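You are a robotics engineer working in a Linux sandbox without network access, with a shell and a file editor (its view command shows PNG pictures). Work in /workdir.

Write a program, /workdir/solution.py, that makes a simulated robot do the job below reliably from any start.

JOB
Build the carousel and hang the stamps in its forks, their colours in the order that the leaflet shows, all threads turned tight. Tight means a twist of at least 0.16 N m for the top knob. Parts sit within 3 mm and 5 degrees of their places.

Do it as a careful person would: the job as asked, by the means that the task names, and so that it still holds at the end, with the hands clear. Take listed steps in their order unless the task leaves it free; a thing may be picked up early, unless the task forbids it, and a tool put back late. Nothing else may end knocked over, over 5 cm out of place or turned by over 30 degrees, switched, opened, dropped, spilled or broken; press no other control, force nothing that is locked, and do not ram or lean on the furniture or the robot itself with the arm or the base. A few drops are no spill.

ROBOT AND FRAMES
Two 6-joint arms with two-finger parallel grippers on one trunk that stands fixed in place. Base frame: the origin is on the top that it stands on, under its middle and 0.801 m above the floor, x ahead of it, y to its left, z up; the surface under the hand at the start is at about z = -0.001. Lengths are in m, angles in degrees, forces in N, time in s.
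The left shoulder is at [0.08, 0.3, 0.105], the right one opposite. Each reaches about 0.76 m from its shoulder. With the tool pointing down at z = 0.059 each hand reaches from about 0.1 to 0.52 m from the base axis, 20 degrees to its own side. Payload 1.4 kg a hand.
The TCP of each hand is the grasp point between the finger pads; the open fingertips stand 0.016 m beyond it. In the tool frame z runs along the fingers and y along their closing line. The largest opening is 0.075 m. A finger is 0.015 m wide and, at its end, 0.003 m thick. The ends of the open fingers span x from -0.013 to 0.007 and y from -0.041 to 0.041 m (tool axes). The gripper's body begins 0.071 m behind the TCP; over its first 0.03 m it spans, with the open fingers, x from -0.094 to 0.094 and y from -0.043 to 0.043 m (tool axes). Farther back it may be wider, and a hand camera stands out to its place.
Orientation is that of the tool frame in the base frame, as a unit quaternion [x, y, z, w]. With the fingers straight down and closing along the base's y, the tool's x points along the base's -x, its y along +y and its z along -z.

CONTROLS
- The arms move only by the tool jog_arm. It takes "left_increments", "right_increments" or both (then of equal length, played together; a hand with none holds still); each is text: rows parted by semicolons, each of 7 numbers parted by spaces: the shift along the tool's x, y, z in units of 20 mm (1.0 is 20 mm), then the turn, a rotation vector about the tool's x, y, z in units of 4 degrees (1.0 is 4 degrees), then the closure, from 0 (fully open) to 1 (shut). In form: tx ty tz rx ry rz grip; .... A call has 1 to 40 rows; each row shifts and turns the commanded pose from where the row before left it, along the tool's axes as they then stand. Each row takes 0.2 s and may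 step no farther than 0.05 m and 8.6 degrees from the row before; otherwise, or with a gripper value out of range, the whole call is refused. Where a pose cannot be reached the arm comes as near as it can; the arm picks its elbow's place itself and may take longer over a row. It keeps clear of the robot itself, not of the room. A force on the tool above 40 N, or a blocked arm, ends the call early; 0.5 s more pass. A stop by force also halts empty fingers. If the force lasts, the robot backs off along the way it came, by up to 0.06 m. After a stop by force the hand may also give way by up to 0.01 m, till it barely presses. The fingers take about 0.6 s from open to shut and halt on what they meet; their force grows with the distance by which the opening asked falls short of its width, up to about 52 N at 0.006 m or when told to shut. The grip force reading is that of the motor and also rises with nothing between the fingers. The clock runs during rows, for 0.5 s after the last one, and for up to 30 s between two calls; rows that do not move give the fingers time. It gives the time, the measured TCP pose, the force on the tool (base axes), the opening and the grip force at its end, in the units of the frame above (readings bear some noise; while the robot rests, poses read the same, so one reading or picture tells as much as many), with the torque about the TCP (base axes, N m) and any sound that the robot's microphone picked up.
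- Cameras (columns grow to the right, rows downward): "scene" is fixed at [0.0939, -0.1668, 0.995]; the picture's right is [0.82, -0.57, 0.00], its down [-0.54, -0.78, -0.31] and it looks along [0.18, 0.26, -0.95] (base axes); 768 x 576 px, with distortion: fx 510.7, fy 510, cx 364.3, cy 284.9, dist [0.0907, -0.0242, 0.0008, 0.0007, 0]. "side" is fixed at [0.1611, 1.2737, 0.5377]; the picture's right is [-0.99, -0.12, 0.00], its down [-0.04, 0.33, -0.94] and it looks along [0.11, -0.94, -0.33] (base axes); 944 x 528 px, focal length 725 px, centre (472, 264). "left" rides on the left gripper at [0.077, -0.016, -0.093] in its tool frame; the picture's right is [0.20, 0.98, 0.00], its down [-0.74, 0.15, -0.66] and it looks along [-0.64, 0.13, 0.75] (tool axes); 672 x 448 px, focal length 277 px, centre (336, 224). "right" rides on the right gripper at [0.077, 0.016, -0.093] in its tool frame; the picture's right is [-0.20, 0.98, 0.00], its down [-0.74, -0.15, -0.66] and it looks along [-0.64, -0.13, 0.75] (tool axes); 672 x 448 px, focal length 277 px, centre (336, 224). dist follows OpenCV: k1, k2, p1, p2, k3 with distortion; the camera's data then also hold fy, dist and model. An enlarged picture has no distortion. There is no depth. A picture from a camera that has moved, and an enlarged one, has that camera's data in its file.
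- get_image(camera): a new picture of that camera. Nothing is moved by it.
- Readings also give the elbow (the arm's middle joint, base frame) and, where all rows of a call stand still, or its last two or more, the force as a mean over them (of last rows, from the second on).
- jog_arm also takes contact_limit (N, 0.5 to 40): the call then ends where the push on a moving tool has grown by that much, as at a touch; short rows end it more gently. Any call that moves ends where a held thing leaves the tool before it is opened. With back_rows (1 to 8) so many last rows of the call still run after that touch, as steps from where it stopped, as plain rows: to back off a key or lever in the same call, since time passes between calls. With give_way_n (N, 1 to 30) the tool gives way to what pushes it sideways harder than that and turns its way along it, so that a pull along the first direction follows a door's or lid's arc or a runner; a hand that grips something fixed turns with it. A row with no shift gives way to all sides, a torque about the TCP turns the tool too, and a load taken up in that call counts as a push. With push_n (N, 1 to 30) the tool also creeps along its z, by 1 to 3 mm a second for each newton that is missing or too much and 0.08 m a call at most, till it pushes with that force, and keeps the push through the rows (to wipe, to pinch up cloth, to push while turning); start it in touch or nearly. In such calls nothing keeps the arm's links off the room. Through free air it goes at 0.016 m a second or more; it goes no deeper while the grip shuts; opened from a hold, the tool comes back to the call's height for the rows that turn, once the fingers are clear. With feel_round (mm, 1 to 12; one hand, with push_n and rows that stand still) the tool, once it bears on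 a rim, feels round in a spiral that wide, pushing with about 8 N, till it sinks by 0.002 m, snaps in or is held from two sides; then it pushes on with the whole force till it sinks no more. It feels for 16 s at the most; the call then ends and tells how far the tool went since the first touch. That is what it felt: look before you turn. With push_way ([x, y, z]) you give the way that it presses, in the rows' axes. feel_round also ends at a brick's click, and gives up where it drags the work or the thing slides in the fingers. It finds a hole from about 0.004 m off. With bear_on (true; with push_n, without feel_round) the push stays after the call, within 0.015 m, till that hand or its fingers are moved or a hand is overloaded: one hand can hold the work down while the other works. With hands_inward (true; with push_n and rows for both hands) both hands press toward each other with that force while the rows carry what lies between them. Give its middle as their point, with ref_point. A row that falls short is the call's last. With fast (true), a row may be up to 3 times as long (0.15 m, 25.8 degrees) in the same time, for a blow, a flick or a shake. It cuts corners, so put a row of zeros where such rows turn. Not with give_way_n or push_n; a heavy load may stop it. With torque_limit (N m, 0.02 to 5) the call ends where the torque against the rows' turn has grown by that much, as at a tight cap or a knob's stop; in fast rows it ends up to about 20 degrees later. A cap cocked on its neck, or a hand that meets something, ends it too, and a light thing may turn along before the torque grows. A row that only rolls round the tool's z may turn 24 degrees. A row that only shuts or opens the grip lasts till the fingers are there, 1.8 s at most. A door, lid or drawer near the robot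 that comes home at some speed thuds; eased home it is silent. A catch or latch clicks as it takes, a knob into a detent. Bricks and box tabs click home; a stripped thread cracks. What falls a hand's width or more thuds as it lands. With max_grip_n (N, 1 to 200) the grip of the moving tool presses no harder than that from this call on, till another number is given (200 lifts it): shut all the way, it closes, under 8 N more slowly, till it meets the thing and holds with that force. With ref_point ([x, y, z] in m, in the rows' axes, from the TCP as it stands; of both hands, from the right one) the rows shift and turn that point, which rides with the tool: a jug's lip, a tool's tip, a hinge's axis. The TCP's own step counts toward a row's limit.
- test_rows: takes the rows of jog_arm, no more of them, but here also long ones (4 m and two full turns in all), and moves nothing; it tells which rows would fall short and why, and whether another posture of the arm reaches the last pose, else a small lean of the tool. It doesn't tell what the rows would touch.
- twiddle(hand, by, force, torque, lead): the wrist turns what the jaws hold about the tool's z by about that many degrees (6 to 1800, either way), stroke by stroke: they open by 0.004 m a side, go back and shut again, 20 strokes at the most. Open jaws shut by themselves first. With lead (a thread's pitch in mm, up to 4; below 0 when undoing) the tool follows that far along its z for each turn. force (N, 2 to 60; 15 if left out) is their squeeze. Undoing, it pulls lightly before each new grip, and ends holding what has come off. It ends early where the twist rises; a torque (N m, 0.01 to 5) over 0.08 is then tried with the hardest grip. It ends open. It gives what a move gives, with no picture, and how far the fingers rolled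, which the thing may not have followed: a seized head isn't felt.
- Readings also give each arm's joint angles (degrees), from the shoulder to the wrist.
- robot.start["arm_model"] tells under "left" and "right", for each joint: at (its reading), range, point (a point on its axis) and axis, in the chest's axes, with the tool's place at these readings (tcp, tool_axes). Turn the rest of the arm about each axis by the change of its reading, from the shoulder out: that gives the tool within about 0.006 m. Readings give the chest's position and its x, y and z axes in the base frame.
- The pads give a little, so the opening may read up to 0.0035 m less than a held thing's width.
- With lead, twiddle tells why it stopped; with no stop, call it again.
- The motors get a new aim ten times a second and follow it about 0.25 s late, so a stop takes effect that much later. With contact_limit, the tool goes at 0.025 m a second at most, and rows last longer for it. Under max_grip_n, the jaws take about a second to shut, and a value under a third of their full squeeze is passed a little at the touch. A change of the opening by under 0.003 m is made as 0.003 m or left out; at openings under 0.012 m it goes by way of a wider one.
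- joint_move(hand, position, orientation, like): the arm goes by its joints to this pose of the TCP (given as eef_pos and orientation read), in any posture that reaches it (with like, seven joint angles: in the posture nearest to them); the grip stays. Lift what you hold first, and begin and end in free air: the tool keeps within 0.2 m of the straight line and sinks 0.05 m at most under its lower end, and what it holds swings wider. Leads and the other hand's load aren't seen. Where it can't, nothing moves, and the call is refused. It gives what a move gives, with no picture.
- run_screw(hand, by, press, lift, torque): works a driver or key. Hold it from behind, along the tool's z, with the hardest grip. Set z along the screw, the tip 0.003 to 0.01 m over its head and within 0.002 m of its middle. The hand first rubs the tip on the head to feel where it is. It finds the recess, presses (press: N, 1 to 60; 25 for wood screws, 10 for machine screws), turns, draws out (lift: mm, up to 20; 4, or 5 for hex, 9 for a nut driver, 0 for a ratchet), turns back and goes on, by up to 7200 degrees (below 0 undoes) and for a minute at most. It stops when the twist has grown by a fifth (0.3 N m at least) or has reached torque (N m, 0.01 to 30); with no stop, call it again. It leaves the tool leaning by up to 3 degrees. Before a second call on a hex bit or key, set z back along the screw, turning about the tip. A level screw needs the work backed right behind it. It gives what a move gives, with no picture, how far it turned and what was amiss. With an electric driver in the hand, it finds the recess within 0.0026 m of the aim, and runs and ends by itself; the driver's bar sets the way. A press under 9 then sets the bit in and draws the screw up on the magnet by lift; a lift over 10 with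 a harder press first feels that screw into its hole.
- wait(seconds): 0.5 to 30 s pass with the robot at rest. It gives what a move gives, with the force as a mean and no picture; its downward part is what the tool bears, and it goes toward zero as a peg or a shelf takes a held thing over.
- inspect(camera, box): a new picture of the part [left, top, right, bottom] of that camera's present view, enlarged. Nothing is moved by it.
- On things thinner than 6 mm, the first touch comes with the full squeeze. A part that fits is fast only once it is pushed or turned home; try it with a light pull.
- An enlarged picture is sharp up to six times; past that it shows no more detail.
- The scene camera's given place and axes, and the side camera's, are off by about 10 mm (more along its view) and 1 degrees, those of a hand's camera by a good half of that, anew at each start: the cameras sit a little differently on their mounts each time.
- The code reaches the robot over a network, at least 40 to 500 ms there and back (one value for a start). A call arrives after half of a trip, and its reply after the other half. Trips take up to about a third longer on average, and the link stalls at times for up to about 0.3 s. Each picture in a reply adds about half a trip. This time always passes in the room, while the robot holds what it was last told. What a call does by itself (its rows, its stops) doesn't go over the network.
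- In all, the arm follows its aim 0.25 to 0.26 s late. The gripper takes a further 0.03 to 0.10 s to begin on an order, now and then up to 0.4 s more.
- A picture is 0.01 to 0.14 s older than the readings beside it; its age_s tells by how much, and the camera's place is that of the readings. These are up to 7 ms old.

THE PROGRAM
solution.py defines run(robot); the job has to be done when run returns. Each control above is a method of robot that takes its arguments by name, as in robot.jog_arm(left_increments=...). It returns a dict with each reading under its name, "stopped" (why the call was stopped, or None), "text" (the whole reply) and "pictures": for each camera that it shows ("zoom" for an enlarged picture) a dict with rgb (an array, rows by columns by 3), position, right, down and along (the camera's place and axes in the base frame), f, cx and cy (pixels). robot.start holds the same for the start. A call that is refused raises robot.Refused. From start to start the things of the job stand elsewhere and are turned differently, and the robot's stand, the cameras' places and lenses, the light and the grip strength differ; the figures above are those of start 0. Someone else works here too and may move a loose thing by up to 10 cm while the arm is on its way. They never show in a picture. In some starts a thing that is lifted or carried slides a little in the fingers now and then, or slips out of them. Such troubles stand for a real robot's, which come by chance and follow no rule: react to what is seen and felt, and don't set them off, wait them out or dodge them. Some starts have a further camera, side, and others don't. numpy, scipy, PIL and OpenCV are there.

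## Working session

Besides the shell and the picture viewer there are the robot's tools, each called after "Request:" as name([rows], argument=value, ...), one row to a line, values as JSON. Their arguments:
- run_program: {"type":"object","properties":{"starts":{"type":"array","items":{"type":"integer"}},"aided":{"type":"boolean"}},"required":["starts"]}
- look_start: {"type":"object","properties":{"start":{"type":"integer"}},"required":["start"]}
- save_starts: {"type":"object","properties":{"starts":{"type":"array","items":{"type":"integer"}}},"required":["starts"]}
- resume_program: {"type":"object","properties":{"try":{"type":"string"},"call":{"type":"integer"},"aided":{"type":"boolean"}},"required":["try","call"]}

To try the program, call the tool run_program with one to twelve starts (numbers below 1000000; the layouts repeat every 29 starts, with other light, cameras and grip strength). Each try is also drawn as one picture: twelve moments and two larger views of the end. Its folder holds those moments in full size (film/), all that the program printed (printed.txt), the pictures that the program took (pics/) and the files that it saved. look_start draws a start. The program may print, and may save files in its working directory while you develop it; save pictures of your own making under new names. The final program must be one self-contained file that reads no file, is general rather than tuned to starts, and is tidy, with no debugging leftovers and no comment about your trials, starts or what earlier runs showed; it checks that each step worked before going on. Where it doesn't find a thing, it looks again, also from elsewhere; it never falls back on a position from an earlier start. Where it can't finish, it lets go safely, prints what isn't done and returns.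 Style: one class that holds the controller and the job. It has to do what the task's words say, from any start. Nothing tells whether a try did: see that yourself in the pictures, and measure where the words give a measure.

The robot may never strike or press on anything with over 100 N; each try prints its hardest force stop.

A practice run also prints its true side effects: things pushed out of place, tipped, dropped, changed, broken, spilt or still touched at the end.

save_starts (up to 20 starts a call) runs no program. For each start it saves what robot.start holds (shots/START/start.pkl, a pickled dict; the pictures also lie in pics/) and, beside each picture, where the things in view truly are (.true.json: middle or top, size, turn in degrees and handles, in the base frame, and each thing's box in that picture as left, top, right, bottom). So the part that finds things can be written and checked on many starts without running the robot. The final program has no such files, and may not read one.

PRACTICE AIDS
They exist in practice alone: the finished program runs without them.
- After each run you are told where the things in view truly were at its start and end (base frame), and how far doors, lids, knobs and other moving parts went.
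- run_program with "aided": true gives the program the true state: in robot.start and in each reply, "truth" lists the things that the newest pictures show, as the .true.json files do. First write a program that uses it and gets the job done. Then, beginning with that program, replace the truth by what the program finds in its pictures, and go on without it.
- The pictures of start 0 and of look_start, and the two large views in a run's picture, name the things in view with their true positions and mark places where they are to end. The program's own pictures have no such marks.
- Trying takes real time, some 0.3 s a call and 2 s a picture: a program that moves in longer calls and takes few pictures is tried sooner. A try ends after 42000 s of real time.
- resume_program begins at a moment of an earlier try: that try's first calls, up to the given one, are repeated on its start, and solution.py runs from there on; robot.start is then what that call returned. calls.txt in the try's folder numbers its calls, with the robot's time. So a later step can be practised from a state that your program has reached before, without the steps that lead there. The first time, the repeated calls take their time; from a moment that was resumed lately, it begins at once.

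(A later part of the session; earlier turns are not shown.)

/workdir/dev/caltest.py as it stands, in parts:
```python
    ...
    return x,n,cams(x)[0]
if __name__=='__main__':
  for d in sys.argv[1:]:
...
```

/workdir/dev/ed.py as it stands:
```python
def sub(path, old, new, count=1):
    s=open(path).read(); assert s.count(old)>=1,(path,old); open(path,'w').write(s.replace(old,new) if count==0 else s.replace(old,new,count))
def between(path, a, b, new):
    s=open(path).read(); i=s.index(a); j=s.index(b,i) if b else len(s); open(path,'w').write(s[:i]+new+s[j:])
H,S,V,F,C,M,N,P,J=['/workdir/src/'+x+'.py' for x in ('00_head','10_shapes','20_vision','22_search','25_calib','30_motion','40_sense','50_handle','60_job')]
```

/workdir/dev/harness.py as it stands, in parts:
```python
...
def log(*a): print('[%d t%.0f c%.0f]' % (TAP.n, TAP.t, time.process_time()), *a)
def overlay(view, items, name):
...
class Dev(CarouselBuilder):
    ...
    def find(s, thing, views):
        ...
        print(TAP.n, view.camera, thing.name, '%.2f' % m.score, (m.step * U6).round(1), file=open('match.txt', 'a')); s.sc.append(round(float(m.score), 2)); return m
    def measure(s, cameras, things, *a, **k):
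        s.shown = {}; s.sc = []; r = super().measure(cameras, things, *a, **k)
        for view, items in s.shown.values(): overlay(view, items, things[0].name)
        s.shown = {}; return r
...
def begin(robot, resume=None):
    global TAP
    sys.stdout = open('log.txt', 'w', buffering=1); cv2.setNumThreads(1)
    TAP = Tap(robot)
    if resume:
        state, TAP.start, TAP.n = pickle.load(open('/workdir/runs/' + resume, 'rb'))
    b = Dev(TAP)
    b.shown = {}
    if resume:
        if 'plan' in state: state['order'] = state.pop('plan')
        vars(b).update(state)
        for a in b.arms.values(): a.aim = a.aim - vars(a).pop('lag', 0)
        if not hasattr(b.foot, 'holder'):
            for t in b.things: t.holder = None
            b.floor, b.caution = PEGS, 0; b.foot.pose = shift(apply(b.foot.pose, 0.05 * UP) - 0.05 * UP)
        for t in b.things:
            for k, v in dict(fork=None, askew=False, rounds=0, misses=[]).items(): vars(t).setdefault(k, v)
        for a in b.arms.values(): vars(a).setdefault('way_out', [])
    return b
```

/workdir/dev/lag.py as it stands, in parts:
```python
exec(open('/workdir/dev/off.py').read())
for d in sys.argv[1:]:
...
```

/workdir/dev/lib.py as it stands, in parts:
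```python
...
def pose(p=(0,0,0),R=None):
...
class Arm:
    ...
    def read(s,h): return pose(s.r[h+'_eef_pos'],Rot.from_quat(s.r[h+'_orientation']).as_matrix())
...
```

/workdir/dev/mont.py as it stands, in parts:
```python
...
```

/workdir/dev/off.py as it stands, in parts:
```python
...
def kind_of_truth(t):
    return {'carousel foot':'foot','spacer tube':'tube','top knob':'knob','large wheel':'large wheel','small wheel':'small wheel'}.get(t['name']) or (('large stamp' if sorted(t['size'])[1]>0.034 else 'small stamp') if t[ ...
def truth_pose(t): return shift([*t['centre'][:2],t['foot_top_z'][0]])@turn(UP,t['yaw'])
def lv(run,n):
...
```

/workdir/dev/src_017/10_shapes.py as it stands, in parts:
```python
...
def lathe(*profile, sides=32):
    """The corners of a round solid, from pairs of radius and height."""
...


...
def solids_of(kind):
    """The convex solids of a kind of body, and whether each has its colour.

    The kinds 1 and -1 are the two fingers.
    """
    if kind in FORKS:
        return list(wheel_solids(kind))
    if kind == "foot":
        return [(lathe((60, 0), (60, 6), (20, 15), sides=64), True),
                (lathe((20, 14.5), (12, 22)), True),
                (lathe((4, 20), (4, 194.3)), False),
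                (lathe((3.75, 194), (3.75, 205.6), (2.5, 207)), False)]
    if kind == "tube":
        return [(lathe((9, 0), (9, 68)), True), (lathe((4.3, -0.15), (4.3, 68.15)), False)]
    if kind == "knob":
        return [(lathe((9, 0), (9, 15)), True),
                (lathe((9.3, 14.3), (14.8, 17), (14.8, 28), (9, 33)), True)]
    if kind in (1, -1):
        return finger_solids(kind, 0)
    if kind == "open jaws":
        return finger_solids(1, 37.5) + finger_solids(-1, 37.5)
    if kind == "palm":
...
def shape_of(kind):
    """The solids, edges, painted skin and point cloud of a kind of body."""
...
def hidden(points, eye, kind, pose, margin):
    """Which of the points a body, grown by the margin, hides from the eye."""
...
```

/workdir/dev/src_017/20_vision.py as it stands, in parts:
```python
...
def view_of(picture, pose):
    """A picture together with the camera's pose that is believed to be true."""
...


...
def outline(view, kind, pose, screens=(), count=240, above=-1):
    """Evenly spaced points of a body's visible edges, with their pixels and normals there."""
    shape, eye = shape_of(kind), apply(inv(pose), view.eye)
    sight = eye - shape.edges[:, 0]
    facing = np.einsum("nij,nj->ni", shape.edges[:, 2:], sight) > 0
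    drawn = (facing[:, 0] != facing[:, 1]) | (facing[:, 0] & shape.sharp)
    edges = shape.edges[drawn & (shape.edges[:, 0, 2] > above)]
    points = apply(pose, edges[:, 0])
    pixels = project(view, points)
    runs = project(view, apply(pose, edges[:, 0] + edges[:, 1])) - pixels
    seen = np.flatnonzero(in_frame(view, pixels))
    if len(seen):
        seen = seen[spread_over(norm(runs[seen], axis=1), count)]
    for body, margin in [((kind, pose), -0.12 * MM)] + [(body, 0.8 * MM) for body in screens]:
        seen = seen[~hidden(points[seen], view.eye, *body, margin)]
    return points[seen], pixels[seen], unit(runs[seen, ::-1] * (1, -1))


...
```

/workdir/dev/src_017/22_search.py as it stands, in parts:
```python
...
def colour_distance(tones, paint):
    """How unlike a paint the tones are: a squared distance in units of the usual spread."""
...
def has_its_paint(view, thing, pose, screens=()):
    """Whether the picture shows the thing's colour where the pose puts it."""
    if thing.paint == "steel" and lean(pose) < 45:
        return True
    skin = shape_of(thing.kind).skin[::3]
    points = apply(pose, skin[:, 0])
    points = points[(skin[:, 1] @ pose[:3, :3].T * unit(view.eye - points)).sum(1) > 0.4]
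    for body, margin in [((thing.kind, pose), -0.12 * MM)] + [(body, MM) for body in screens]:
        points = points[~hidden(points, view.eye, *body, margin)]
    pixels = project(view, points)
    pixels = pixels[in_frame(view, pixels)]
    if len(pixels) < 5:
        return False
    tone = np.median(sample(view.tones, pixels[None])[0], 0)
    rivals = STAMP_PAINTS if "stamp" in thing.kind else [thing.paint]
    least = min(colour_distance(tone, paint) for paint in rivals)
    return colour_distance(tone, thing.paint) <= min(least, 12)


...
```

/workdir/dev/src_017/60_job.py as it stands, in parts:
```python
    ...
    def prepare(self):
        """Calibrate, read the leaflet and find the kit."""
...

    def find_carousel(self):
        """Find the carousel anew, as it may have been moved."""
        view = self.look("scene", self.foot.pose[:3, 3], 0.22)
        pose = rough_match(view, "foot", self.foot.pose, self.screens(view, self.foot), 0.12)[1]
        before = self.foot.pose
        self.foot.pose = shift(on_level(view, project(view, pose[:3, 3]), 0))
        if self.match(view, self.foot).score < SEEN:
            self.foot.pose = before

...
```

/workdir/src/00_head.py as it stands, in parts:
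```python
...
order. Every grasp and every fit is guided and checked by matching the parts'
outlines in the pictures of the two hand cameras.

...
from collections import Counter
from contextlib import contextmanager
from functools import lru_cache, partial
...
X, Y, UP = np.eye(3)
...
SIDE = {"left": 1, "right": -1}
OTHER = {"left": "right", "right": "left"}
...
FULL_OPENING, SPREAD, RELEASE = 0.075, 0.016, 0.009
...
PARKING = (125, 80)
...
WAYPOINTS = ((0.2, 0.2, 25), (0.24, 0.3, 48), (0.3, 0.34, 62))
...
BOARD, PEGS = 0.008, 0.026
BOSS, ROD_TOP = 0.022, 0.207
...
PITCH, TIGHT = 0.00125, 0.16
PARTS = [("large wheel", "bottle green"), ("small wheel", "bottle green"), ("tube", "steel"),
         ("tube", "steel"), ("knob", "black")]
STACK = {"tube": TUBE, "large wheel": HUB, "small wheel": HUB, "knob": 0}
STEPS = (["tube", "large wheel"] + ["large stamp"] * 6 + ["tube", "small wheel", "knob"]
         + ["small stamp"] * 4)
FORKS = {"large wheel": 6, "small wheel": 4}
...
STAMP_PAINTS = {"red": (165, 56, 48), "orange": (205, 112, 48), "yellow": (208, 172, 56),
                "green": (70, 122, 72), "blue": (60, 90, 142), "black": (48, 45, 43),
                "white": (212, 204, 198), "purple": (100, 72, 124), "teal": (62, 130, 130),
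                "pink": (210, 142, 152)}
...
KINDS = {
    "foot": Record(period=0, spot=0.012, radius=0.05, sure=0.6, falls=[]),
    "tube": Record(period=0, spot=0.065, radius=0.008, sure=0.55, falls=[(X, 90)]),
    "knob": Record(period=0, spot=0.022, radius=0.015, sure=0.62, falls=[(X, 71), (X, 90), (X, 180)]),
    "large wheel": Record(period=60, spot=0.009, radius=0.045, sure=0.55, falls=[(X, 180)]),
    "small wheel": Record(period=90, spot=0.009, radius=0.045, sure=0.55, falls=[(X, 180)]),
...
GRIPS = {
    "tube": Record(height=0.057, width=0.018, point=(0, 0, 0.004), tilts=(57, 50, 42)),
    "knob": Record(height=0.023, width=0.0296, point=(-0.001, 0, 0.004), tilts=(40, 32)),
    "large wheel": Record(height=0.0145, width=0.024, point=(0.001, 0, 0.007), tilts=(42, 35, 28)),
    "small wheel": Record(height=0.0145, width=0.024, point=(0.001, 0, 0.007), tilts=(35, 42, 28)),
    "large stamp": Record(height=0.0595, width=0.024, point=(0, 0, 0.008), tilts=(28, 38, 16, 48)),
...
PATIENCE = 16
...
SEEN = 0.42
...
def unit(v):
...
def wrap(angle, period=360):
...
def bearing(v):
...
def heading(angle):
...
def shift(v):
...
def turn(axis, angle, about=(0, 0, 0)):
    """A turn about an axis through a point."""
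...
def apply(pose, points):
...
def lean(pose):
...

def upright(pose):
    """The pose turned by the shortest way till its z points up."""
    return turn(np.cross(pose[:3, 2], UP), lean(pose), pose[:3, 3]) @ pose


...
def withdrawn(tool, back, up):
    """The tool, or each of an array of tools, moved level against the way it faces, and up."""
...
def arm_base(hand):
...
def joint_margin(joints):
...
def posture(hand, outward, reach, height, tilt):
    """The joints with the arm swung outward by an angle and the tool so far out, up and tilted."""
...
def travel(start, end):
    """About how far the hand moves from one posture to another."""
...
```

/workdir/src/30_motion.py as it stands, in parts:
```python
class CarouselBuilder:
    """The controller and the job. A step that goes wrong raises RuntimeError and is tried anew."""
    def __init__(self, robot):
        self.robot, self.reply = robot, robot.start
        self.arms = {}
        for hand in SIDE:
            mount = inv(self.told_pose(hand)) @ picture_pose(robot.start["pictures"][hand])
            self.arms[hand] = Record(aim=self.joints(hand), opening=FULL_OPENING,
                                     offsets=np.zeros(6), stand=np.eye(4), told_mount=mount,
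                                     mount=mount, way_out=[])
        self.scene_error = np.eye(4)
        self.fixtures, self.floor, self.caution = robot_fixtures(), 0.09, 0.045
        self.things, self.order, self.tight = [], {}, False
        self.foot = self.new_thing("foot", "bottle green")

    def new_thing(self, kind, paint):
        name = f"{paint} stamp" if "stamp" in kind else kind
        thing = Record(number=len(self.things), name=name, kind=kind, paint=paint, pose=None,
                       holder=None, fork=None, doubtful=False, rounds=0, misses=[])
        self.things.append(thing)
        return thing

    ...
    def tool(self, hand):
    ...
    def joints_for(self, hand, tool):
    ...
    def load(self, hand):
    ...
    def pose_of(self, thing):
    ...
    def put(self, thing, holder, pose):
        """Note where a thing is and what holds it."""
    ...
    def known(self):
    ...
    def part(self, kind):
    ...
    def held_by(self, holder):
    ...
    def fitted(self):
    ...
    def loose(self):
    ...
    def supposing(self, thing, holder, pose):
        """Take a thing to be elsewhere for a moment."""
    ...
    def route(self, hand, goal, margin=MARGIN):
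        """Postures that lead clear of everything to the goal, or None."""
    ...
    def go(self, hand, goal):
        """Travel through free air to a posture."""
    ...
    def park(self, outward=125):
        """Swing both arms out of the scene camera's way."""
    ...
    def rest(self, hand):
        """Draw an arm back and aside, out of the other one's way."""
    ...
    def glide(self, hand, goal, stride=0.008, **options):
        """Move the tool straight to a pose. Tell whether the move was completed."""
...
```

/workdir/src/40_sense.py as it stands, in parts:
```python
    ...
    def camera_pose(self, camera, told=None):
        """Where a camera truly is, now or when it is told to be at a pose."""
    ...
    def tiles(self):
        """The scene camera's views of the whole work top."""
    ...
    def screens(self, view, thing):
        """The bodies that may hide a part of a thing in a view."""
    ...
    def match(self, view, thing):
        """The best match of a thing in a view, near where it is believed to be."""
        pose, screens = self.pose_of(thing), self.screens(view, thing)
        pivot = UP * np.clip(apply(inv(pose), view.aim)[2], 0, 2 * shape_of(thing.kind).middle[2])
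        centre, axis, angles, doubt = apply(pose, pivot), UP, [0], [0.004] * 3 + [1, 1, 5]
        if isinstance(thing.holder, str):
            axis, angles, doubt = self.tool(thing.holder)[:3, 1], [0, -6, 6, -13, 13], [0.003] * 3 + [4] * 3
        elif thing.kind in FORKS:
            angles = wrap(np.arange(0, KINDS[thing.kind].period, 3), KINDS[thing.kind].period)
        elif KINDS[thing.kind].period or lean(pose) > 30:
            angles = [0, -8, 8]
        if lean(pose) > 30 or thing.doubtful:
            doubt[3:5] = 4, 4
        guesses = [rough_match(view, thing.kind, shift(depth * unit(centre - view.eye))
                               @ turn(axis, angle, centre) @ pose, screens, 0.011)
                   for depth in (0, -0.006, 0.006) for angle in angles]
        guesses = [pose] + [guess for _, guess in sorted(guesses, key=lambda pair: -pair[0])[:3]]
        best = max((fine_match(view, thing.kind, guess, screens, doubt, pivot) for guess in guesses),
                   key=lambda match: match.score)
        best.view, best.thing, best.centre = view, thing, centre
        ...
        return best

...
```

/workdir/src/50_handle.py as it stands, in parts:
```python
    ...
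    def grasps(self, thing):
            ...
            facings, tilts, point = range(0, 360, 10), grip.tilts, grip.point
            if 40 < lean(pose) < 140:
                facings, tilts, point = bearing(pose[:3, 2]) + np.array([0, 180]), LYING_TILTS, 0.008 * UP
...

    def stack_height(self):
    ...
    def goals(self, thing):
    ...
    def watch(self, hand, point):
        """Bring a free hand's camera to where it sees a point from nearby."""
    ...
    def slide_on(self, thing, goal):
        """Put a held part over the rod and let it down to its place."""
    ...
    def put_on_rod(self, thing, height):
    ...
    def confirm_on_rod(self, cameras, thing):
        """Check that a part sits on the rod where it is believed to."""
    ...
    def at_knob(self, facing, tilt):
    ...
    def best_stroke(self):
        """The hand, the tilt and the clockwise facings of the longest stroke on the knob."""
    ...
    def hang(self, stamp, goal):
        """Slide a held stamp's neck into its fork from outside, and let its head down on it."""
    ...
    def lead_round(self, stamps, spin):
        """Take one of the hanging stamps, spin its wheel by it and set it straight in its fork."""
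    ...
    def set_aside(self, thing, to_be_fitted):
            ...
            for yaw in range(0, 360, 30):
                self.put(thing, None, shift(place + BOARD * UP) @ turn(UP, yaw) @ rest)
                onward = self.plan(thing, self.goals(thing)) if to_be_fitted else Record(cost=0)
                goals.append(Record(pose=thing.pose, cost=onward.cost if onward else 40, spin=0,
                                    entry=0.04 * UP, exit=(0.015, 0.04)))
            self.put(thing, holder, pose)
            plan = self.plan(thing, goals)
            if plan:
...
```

View /workdir/dev/m1.png

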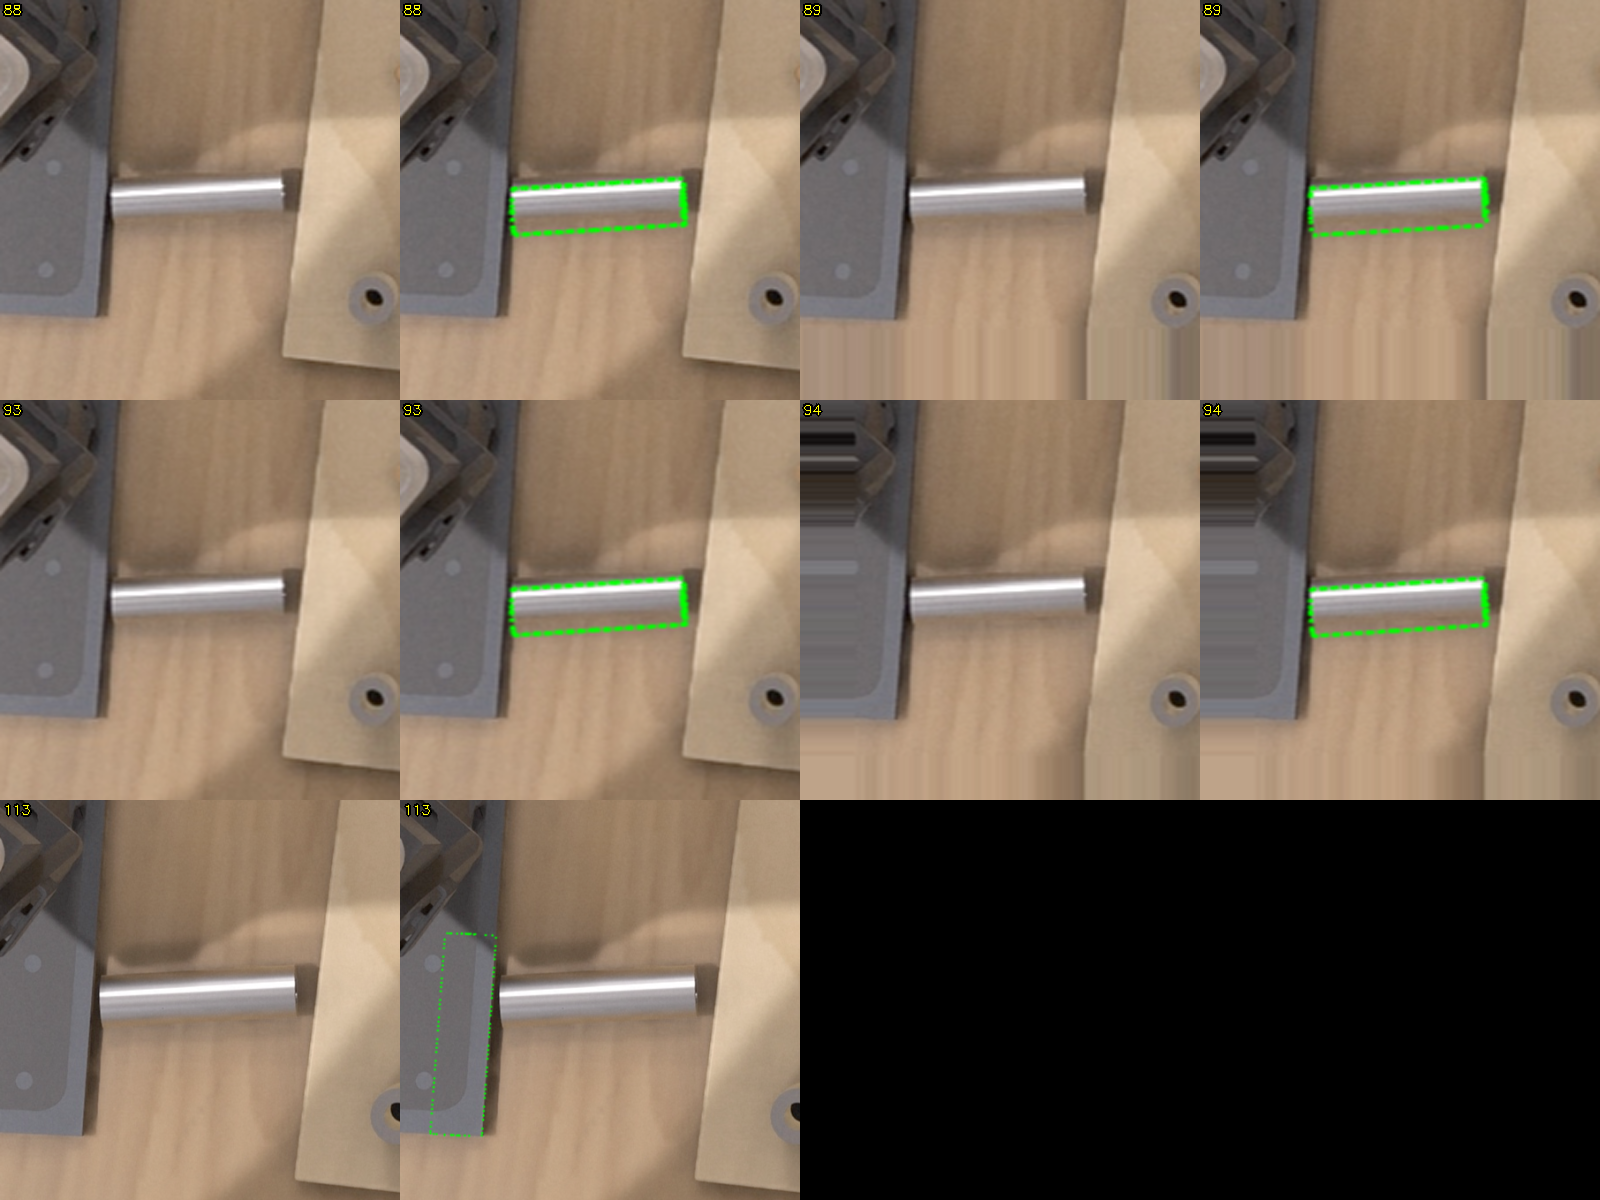

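```bash
cd /workdir && cat > /tmp/e.py <<'EOF'
exec(open('/workdir/dev/ed.py').read())
sub(S,'''    if kind == "tube":
        return [(lathe((9, 0), (9, 68)), True), (lathe((4.3, -0.15), (4.3, 68.15)), False)]''','''    if kind in ("tube", "sheen"):
        radius = 9 if kind == "tube" else 6.4
        return [(lathe((radius, 0), (radius, 68)), True), (lathe((4.3, -0.15), (4.3, 68.15)), False)]''')
sub(S,'''    The kinds 1 and -1 are the two fingers.
''','''    The kinds 1 and -1 are the two fingers. The sheen is all that shows of a lying tube, whose
    flanks mirror the work top.
''')
sub(V,'''    shape, eye = shape_of(kind), apply(inv(pose), view.eye)
    sight =''','''    if kind == "tube" and is_lying(pose):
        kind = "sheen"
    shape, eye = shape_of(kind), apply(inv(pose), view.eye)
    sight =''')
sub(H,'''def upright(pose):''','''def is_lying(pose):
    return 40 < lean(pose) < 140


def upright(pose):''')
sub(P,'''            if 40 < lean(pose) < 140:''','''            if is_lying(pose):''')
sub(F,'''    """Whether the picture shows the thing's colour where the pose puts it."""
    if thing.paint == "steel" and lean(pose) < 45:
        return True
    skin = shape_of(thing.kind).skin[::3]
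    points = apply(pose, skin[:, 0])
    points = points[(skin[:, 1] @ pose[:3, :3].T * unit(view.eye - points)).sum(1) > 0.4]
''','''    """Whether the picture shows the thing's colour where the pose puts it; None if that is hidden."""
    skin = shape_of(thing.kind).skin[::3]
    points = apply(pose, skin[:, 0])
    front = points = points[(skin[:, 1] @ pose[:3, :3].T * unit(view.eye - points)).sum(1) > 0.4]
''')
sub(F,'''    if len(pixels) < 5:
        return False
''','''    if len(pixels) < 4 + 0.3 * len(front):
        return None
    if thing.paint == "steel" and not is_lying(pose):
        return True
''')
sub(F,'''    return colour_distance(tone, thing.paint) <= min(least, 12)''','''    return bool(colour_distance(tone, thing.paint) <= min(least, 12))''')
sub(N,'''        elif KINDS[thing.kind].period or lean(pose) > 30:
            angles = [0, -8, 8]
        if lean(pose) > 30 or thing.doubtful:''','''        elif KINDS[thing.kind].period or is_lying(pose):
            angles = [0, -8, 8]
        if is_lying(pose) or thing.doubtful:''')
between(J,'    def find_carousel(',None,'''    def shows(self, view, thing):
        """Whether a view shows a thing where it is believed to be; None if that place is hidden."""
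        match = self.match(view, thing)
        painted = has_its_paint(view, thing, match.pose, self.screens(view, thing))
        return painted and bool(match.score > SEEN)

    def review_carousel(self):
        """Find the carousel and the turn of its wheels anew. Return what seems gone from it."""
        wheels = [thing for thing in self.fitted() if thing.kind in FORKS]
        if not self.measure(["scene"], None, [self.foot] + wheels, apply(self.foot.pose, 0.1 * UP), 0.13):
            self.find(self.foot, self.tiles())
            self.foot.pose = shift(self.foot.pose[:3, 3] * (1, 1, 0))
        view = self.look("scene", apply(self.foot.pose, 0.12 * UP), 0.11)
        for wheel in wheels:
            for _ in range(FORKS[wheel.kind]):
                if any(self.shows(view, stamp) for stamp in self.held_by(wheel)):
                    break
                wheel.pose = wheel.pose @ turn(UP, KINDS[wheel.kind].period)
        return [thing for thing in self.fitted() if (thing.doubtful and not self.shows(view, thing))
                or ("stamp" in thing.kind and self.shows(view, thing) is False)]

    def outlooks(self):
        """Sets of views of the work top: the scene camera's, then those of the hands' cameras."""
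        for outward in PARKING:
            self.park(outward)
            yield self.tiles()
        for hand, outward in product(SIDE, (60, 20, -20, -60)):
            self.rest(OTHER[hand])
            joints = posture(hand, outward, 0.22, 0.3, 20)
            if not self.load(hand) and self.route(hand, joints):
                self.arms[hand].opening = FULL_OPENING
                self.go(hand, joints)
                ahead = heading(outward * SIDE[hand])
                yield [self.look(hand, arm_base(hand) * (1, 1, 0) + reach * ahead, 0.15)
                       for reach in (0.16, 0.32, 0.48)]

    def take_stock(self):
        """Find the carousel and all loose things anew."""
        self.park()
        sought = self.loose() + self.review_carousel()
        for thing in self.loose():
            thing.pose = None
        for views in self.outlooks():
            sought = [thing for thing in sought if not self.find(thing, views)]
            if all(thing.holder and not thing.doubtful for thing in sought):
                break
        self.unseen = sought

    def steps_left(self):
        steps = list(STEPS)
        for thing in self.fitted():
            steps.remove(thing.kind)
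        return steps

    def fit_one(self, kind):
        """Take the next action that brings a thing of a kind nearer to its place."""
        things = [thing for thing in self.known() if thing.kind == kind and thing not in self.fitted()]
        loads = list(filter(None, map(self.load, SIDE)))
        if not things:
            raise RuntimeError(f"a {kind} is nowhere to be seen")
        plans = [self.plan(thing, self.goals(thing)) for thing in loads or things if thing in things]
        plan = min(filter(None, plans), key=lambda plan: plan.cost, default=None)
        if plan is None:
            if not any(self.set_aside(thing, thing in things) for thing in loads or things):
                raise RuntimeError(f"the {things[0].name} cannot be brought to its place")
        elif plan.goal.spin:
            spins = [int(np.clip(plan.goal.spin, -most, most)) for most in (90, 60, 30)]
            if not any(self.lead_round(self.held_by(plan.goal.wheel), spin) for spin in spins):
                raise RuntimeError(f"the {plan.goal.wheel.name} cannot be turned")
        elif not loads:
            self.pick(plan)
        elif kind in STACK:
            self.slide_on(plan.thing, plan.goal)
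        else:
            self.hang(plan.thing, plan.goal)

    def settle_doubt(self, thing):
        """Look again at a part on the rod, or set a hanging stamp straight."""
        if thing.kind in STACK:
            for hand in SIDE:
                self.watch(hand, apply(self.foot.pose, ROD_TOP * UP))
            self.confirm_on_rod(list(SIDE), thing)
        elif not self.lead_round([thing], 0):
            thing.doubtful = False

    def act(self):
        """Take the next action. Tell whether there was anything left to do."""
        doubtful = [thing for thing in self.fitted() if thing.doubtful]
        if not self.order:
            self.prepare()
        elif doubtful:
            self.settle_doubt(doubtful[0])
        elif self.part("knob") in self.fitted() and not self.tight:
            self.screw_down()
        elif self.steps_left():
            self.fit_one(self.steps_left()[0])
        else:
            return False
        return True

    def build(self):
        """Work through the leaflet's steps. Take stock after anything that goes wrong, and at the end."""
        actions, unsure = Counter(), False
        while max(actions.values(), default=0) < PATIENCE:
            actions[len(self.steps_left())] += 1
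            try:
                if unsure and self.order:
                    self.take_stock()
                busy = self.act()
                if unsure and not busy:
                    return
                unsure = not busy
            except (RuntimeError, self.robot.Refused) as trouble:
                print(f"Looking again: {trouble}.")
                unsure = True

    def finish(self):
        """Put down what is still held, move the hands clear and tell what is not done."""
        for hand in SIDE:
            with suppress(RuntimeError, self.robot.Refused):
                if self.load(hand):
                    self.set_aside(self.load(hand), False)
            with suppress(RuntimeError, self.robot.Refused):
                self.rest(hand)
        undone = [f"a {kind} is not fitted" for kind in self.steps_left()]
        undone += [f"the {thing.name} is not surely in its place" for thing in self.fitted()
                   if thing.doubtful or thing in self.unseen]
        undone += ["the knob is not tight"] * (not self.tight)
        print("Not done: " + "; ".join(undone) + "." if undone else "The carousel is built and filled.")


def run(robot):
    builder = CarouselBuilder(robot)
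    builder.build()
    builder.finish()
''')
sub(H,'from contextlib import contextmanager','from contextlib import contextmanager, suppress')
sub(M,'''self.things, self.order, self.tight = [], {}, False''','''self.things, self.unseen, self.order, self.tight = [], [], {}, False''')
sub(P,'''                self.put(thing, None, shift(place + BOARD * UP) @ turn(UP, yaw) @ rest)
                onward = self.plan(thing, self.goals(thing)) if to_be_fitted else Record(cost=0)
                goals.append(Record(pose=thing.pose, cost=onward.cost if onward else 40, spin=0,
                                    entry=0.04 * UP, exit=(0.015, 0.04)))
            self.put(thing, holder, pose)
''','''                there = shift(place + BOARD * UP) @ turn(UP, yaw) @ rest
                with self.supposing(thing, None, there):
                    onward = self.plan(thing, self.goals(thing)) if to_be_fitted else Record(cost=0)
                goals.append(Record(pose=there, cost=onward.cost if onward else 60, spin=0,
                                    entry=0.04 * UP, exit=(0.015, 0.04)))
''')
D='/workdir/dev/harness.py'
sub(D,'''    def measure(s, cameras, things, *a, **k):
        s.shown = {}; s.sc = []; r = super().measure(cameras, things, *a, **k)
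        for view, items in s.shown.values(): overlay(view, items, things[0].name)''','''    def shows(s, view, thing):
        s.shown = {}; s.sc = []; r = super().shows(view, thing); log(' shows', thing.name, r, s.sc); s.shown = {}; return r
    def measure(s, cameras, thing, *a, **k):
        s.shown = {}; s.sc = []; r = super().measure(cameras, thing, *a, **k)
        for view, items in s.shown.values(): overlay(view, items, thing.name if thing else 'carousel')''')
sub(D,"askew=False","doubtful=False")
EOF
python3 /tmp/e.py
cat > dev/fake.py <<'EOF'
exec(open('/workdir/dev/off.py').read())
import json,traceback
def truth_of(st):
    t=json.load(open(glob.glob(f'/workdir/shots/{st}/pics/*scene.true.json')[0]))
    return t if isinstance(t,list) else t.get('things',t)
FIX=pickle.load(open('/workdir/runs/007_start0/mark_survey.pkl','rb'))[0]['fixtures']
class FR:
    class Refused(Exception): pass
class Fake(CarouselBuilder):
    verbose=False
    def __init__(s,st):
        r=FR(); r.start=pickle.load(open(f'/workdir/shots/{st}/start.pkl','rb')); super().__init__(r)
    def joints(s,h): return s.arms[h].aim if h in s.arms else posture(h,70,*WAYPOINTS[0])
    def width(s,h): return GRIPS[s.load(h).kind].width if s.load(h) else s.arms[h].opening
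    def holds(s,h,t): return True
    def play(s,h,postures,stride=0.035,**k):
        for p in postures:
            if joint_margin(p)<0: s.note('!range')
            s.dist+=travel(s.arms[h].aim,p); s.arms[h].aim=np.array(p)
        return True
    def measure(s,cams,thing,parts,*a): return [t for t in [thing]+parts if t]
    def take_stock(s): s.park()
    def look(s,cam,point,radius):
        v=view_of(s.robot.start['pictures']['scene'],s.camera_pose('scene')); v.distance=1.0; v.tensor=np.zeros(v.rgb.shape,np.float32); return v
    def screw_down(s):
        h,t,f=s.best_stroke(); s.note(f'screw:{h[0]}{t}/{f[0]-f[-1]:.0f}'); s.rest(OTHER[h]); s.go(h,s.joints_for(h,s.at_knob(f[0],t)@shift(-0.03*UP))); s.glide(h,s.at_knob(f[0],t)); s.glide(h,withdrawn(s.tool(h),0.04,0.015)); s.tight=True; s.put_on_rod(s.part('knob'),s.stack_height())
    def note(s,x):
        s.notes.append(x)
        if s.verbose: print(x)
    def pick(s,p,*a):
        b=p.goal.pose@inv(p.grasp)
        s.note((f'~{p.goal.spin}' if a else '')+f'{p.thing.name.split()[0][:3]}:{p.hand[0]}{p.cost:.0f}'+(f'[{wrap(bearing(p.tool[:3,1])-90):.0f}>{wrap(bearing(b[:3,1])-90):.0f}/{180-lean(b):.0f}]' if s.verbose or lean(s.pose_of(p.thing))>30 else ''))
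        super().pick(p,*a)
    def set_aside(s,t,f):
        r=super().set_aside(t,f); s.note(f'ASIDE{(s.pose_of(t)[:2,3]*1000).round() if r else "-no"}')
        if r: t.pose=shift(-apply(t.pose,shape_of(t.kind).cloud)[:,2].min()*UP)@t.pose
        return r
def make(st):
    b=Fake(st); b.notes=[]; b.dist=0; tr=truth_of(st); names=list(STAMP_PAINTS); si=0
    z0=next(t for t in tr if t['name']=='carousel foot')['foot_top_z'][0]
    b.order={'large wheel':names[:6],'small wheel':names[6:]}; b.floor,b.caution=PEGS,0
    for t in tr:
        k=kind_of_truth(t)
        if not k: continue
        p={'tube':'steel','knob':'black'}.get(k,'bottle green')
        if 'stamp' in k: p=names[si]; si+=1
        th=b.foot if k=='foot' else b.new_thing(k,p)
        th.pose=shift(-z0*UP)@truth_pose(t)
        if k=='foot': th.pose=shift(th.pose[:3,3])
        if t['tilt']>20: lay(th,t['centre'],t['yaw'],0)
    b.fixtures=FIX
    return b
def lay(th,c,yaw,i):
    r=turn(UP,yaw)@turn(*KINDS[th.kind].falls[i]); sh=shape_of(th.kind)
    th.pose=shift(np.r_[np.array(c[:2])-apply(r,sh.middle)[:2],-apply(r,sh.cloud)[:,2].min()])@r
def drive(b,until=None):
    for _ in range(70):
        try:
            if (until and until(b)) or not b.act(): return True
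        except RuntimeError as e: b.note(f'ERR({e})'); return False
        if sum(n.startswith('ASIDE') for n in b.notes)>4: return False
    return False
if __name__=='__main__' and sys.argv[0].endswith('fake.py'):
    for st in map(int,sys.argv[1:]):
        t0=time.time(); b=make(st); ok=drive(b); print(st,len(b.things),ok,f'{time.time()-t0:.0f}s',' '.join(b.notes),flush=True)
EOF
(python3 dev/fake.py 0 1 3 4 5 6 7 > /tmp/a.txt 2>&1 & python3 dev/fake.py 8 9 10 11 12 13 14 > /tmp/b.txt 2>&1; wait); cat /tmp/a.txt /tmp/b.txt
```

```text
0 16 False 12s tub:l4 lar:l4 bla:l1 red:l1 blu:l4 ora:l5 ~-90red:l8 yel:l2 ~-60yel:l8 gre:l2 tub:l1 sma:r1 kno:l1 screw:l46/120 !range ERR(the left arm cannot reach)
1 16 False 9s tub:l4 lar:l4 bla:l1 blu:l1 red:l4 gre:l7 ERR(the left arm has no free way)
3 16 True 15s tub:l4 lar:l4 yel:l1 gre:l2 ora:l4 blu:l5 ~-90gre:l9 bla:l3 ~-60blu:l8 red:l3 tub:l1 sma:l3 kno:l2 screw:l40/105 pin:l3 tea:l3 ~-90pin:l13 whi:l3 ~-90whi:l13 pur:l3
4 16 False 22s tub:l5 lar:r4 yel:l1 gre:l1 blu:r2 bla:r3 ora:l6 ~90gre:r9 red:l2 ASIDE-no ERR(the tube cannot be brought to its place)
5 16 False 13s tub:l5 lar:l4 ora:l2 yel:l2 gre:l5 ~60ora:l8 red:l2 bla:l5 blu:l14 tub:l1 sma:l1 kno:r6[-18>62/59] screw:l46/105 !range ERR(the left arm cannot reach)
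Traceback (most recent call last):
  File "/workdir/dev/fake.py", line 65, in <module>
    t0=time.time(); b=make(st); ok=drive(b); print(st,len(b.things),ok,f'{time.time()-t0:.0f}s',' '.join(b.notes),flush=True)
                                   ~~~~~^^^
  File "/workdir/dev/fake.py", line 59, in drive
    if (until and until(b)) or not b.act(): return True
                                   ~~~~~^^
  File "src", line 1941, in act
  File "src", line 1010, in part
StopIteration
8 16 False 12s tub:r7 lar:r4 ora:l1 yel:l3 blu:r4 red:l5 gre:l6 ~90ora:l8 bla:l3 ASIDE-no ERR(the tube cannot be brought to its place)
9 16 False 13s tub:l4 lar:l4 gre:l1 blu:l2 yel:l4 bla:l5 ~-90blu:l9 red:l2 ~-90red:l9 ora:l2 tub:l1 sma:l1 kno:r2 ASIDE[280.   0.] kno:l1 screw:l40/105 ERR(the left arm cannot reach)
10 16 True 13s tub:r4 lar:l4 bla:l1 red:l2 blu:l4 ora:l5 ~-90red:l9 yel:l3 ~-90yel:l9 gre:l2 tub:l0 sma:r2 kno:l1 screw:l40/105 !range pur:l2 tea:l4 ~90tea:r11 whi:l3 ~90pur:r11 pin:l3
11 16 False 11s tub:l5 lar:r4 bla:l2 red:l3 ora:l4 ~60ora:r7 blu:l4 gre:l5 ~90blu:l9 yel:l3 tub:l1 sma:r1 kno:r5 ASIDE[280. -80.] kno:l1 screw:l40/105 !range ERR(the left arm cannot reach)
12 16 False 9s tub:r4 lar:l4 bla:l1 red:l2 ora:l4 blu:l5 ERR(the left arm has no free way)
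13 16 False 10s tub:l5 lar:l4 red:l2 ora:l2 bla:l6 yel:l7 ~-90ora:l9 gre:l2 ~-90gre:l9 blu:l2 tub:l2 sma:l1 kno:l1 screw:l46/105 !range ERR(the left arm cannot reach)
14 16 True 14s tub:r4 lar:l4 ora:l2 yel:l3 red:l6 ~-60yel:l7 gre:l2 blu:l6 ~-90gre:l9 bla:l5 tub:l1 sma:r1 kno:l1 screw:l40/105 whi:l3 pur:l3 ~90pur:r11 pin:l3 ~90whi:r11 tea:l7
```

```bash
cd /workdir && cat > /tmp/t.py <<'EOF'
exec(open('/workdir/dev/fake.py').read())
for st in (0,5,8):
    S_=pickle.load(open(f'/workdir/runs/007_start{st}/mark_survey.pkl','rb'))[0]
    print(st,S_['foot'].pose[:3,3]*1000); print((S_['fixtures'][5]*(1,1,1,1000)).round(2).tolist())
for st in [0,1]+list(range(3,15)):
    tr=truth_of(st); f=next(t for t in tr if t['name']=='carousel foot')
    print(st,len(tr),f['centre'][:2],[(t['name'][:7],t['centre'][:2]) for t in tr if 'stamp' not in t['name'] and t is not f],[ (t['centre'][:2],t['tilt']) for t in tr if t['tilt']>5])
EOF
python3 /tmp/t.py; python3 dev/mont.py dev/m1.png 3 600 shots/{1,4,6,9,11,12}/pics/*scene.png
```

```text
0 [372.93  99.86  -0.03]
[[-0.99, 0.14, 0.0, 483.78], [-0.14, -0.99, -0.0, -65.28], [0.0, 0.0, -1.0, -0.0], [-0.0, -0.0, 1.0, -130.0], [0.14, 0.99, 0.0, -374.72], [0.99, -0.14, -0.0, -753.78]]
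5 [269.37 164.65  -0.44]
[[-1.0, 0.03, 0.0, 399.0], [-0.03, -1.0, -0.0, -49.3], [0.0, 0.0, -1.0, -0.0], [-0.0, -0.0, 1.0, -130.0], [0.03, 1.0, 0.0, -390.71], [1.0, -0.03, -0.0, -669.0]]
8 [317.76 -28.14   0.33]
[[-0.99, 0.17, -0.0, 481.52], [-0.17, -0.99, -0.0, -146.0], [-0.0, -0.0, -1.0, 0.0], [0.0, -0.0, 1.0, -130.0], [0.17, 0.99, 0.0, -294.0], [0.99, -0.17, -0.0, -751.52]]
0 16 [0.381, 0.091] [('spacer ', [0.21, -0.082]), ('large w', [0.338, -0.091]), ('spacer ', [0.229, -0.22]), ('small w', [0.337, -0.251]), ('top kno', [0.231, 0.126])] []
1 16 [0.384, 0.1] [('spacer ', [0.169, -0.141]), ('large w', [0.339, -0.07]), ('spacer ', [0.261, -0.187]), ('small w', [0.34, -0.23]), ('top kno', [0.245, 0.138])] []
3 16 [0.325, 0.157] [('spacer ', [0.22, -0.147]), ('large w', [0.35, -0.036]), ('spacer ', [0.245, -0.206]), ('small w', [0.385, -0.21]), ('top kno', [0.182, 0.15])] []
4 16 [0.303, -0.081] [('spacer ', [0.153, -0.284]), ('large w', [0.283, -0.27]), ('spacer ', [0.156, -0.417]), ('small w', [0.269, -0.429]), ('top kno', [0.147, -0.127])] []
5 16 [0.273, 0.163] [('spacer ', [0.1, -0.177]), ('large w', [0.265, -0.027]), ('spacer ', [0.201, -0.182]), ('small w', [0.294, -0.185]), ('top kno', [0.05, -0.156])] [([0.05, -0.156], 71)]Traceback (most recent call last):
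  File "/tmp/t.py", line 7, in <module>
    print(st,len(tr),f['centre'][:2],[(t['name'][:7],t['centre'][:2]) for t in tr if 'stamp' not in t['name'] and t is not f],[ (t['centre'][:2],t['tilt']) for t in tr if t['tilt']>5])
                                                                                                                                                                           ~^^^^^^^^
KeyError: 'tilt'
```

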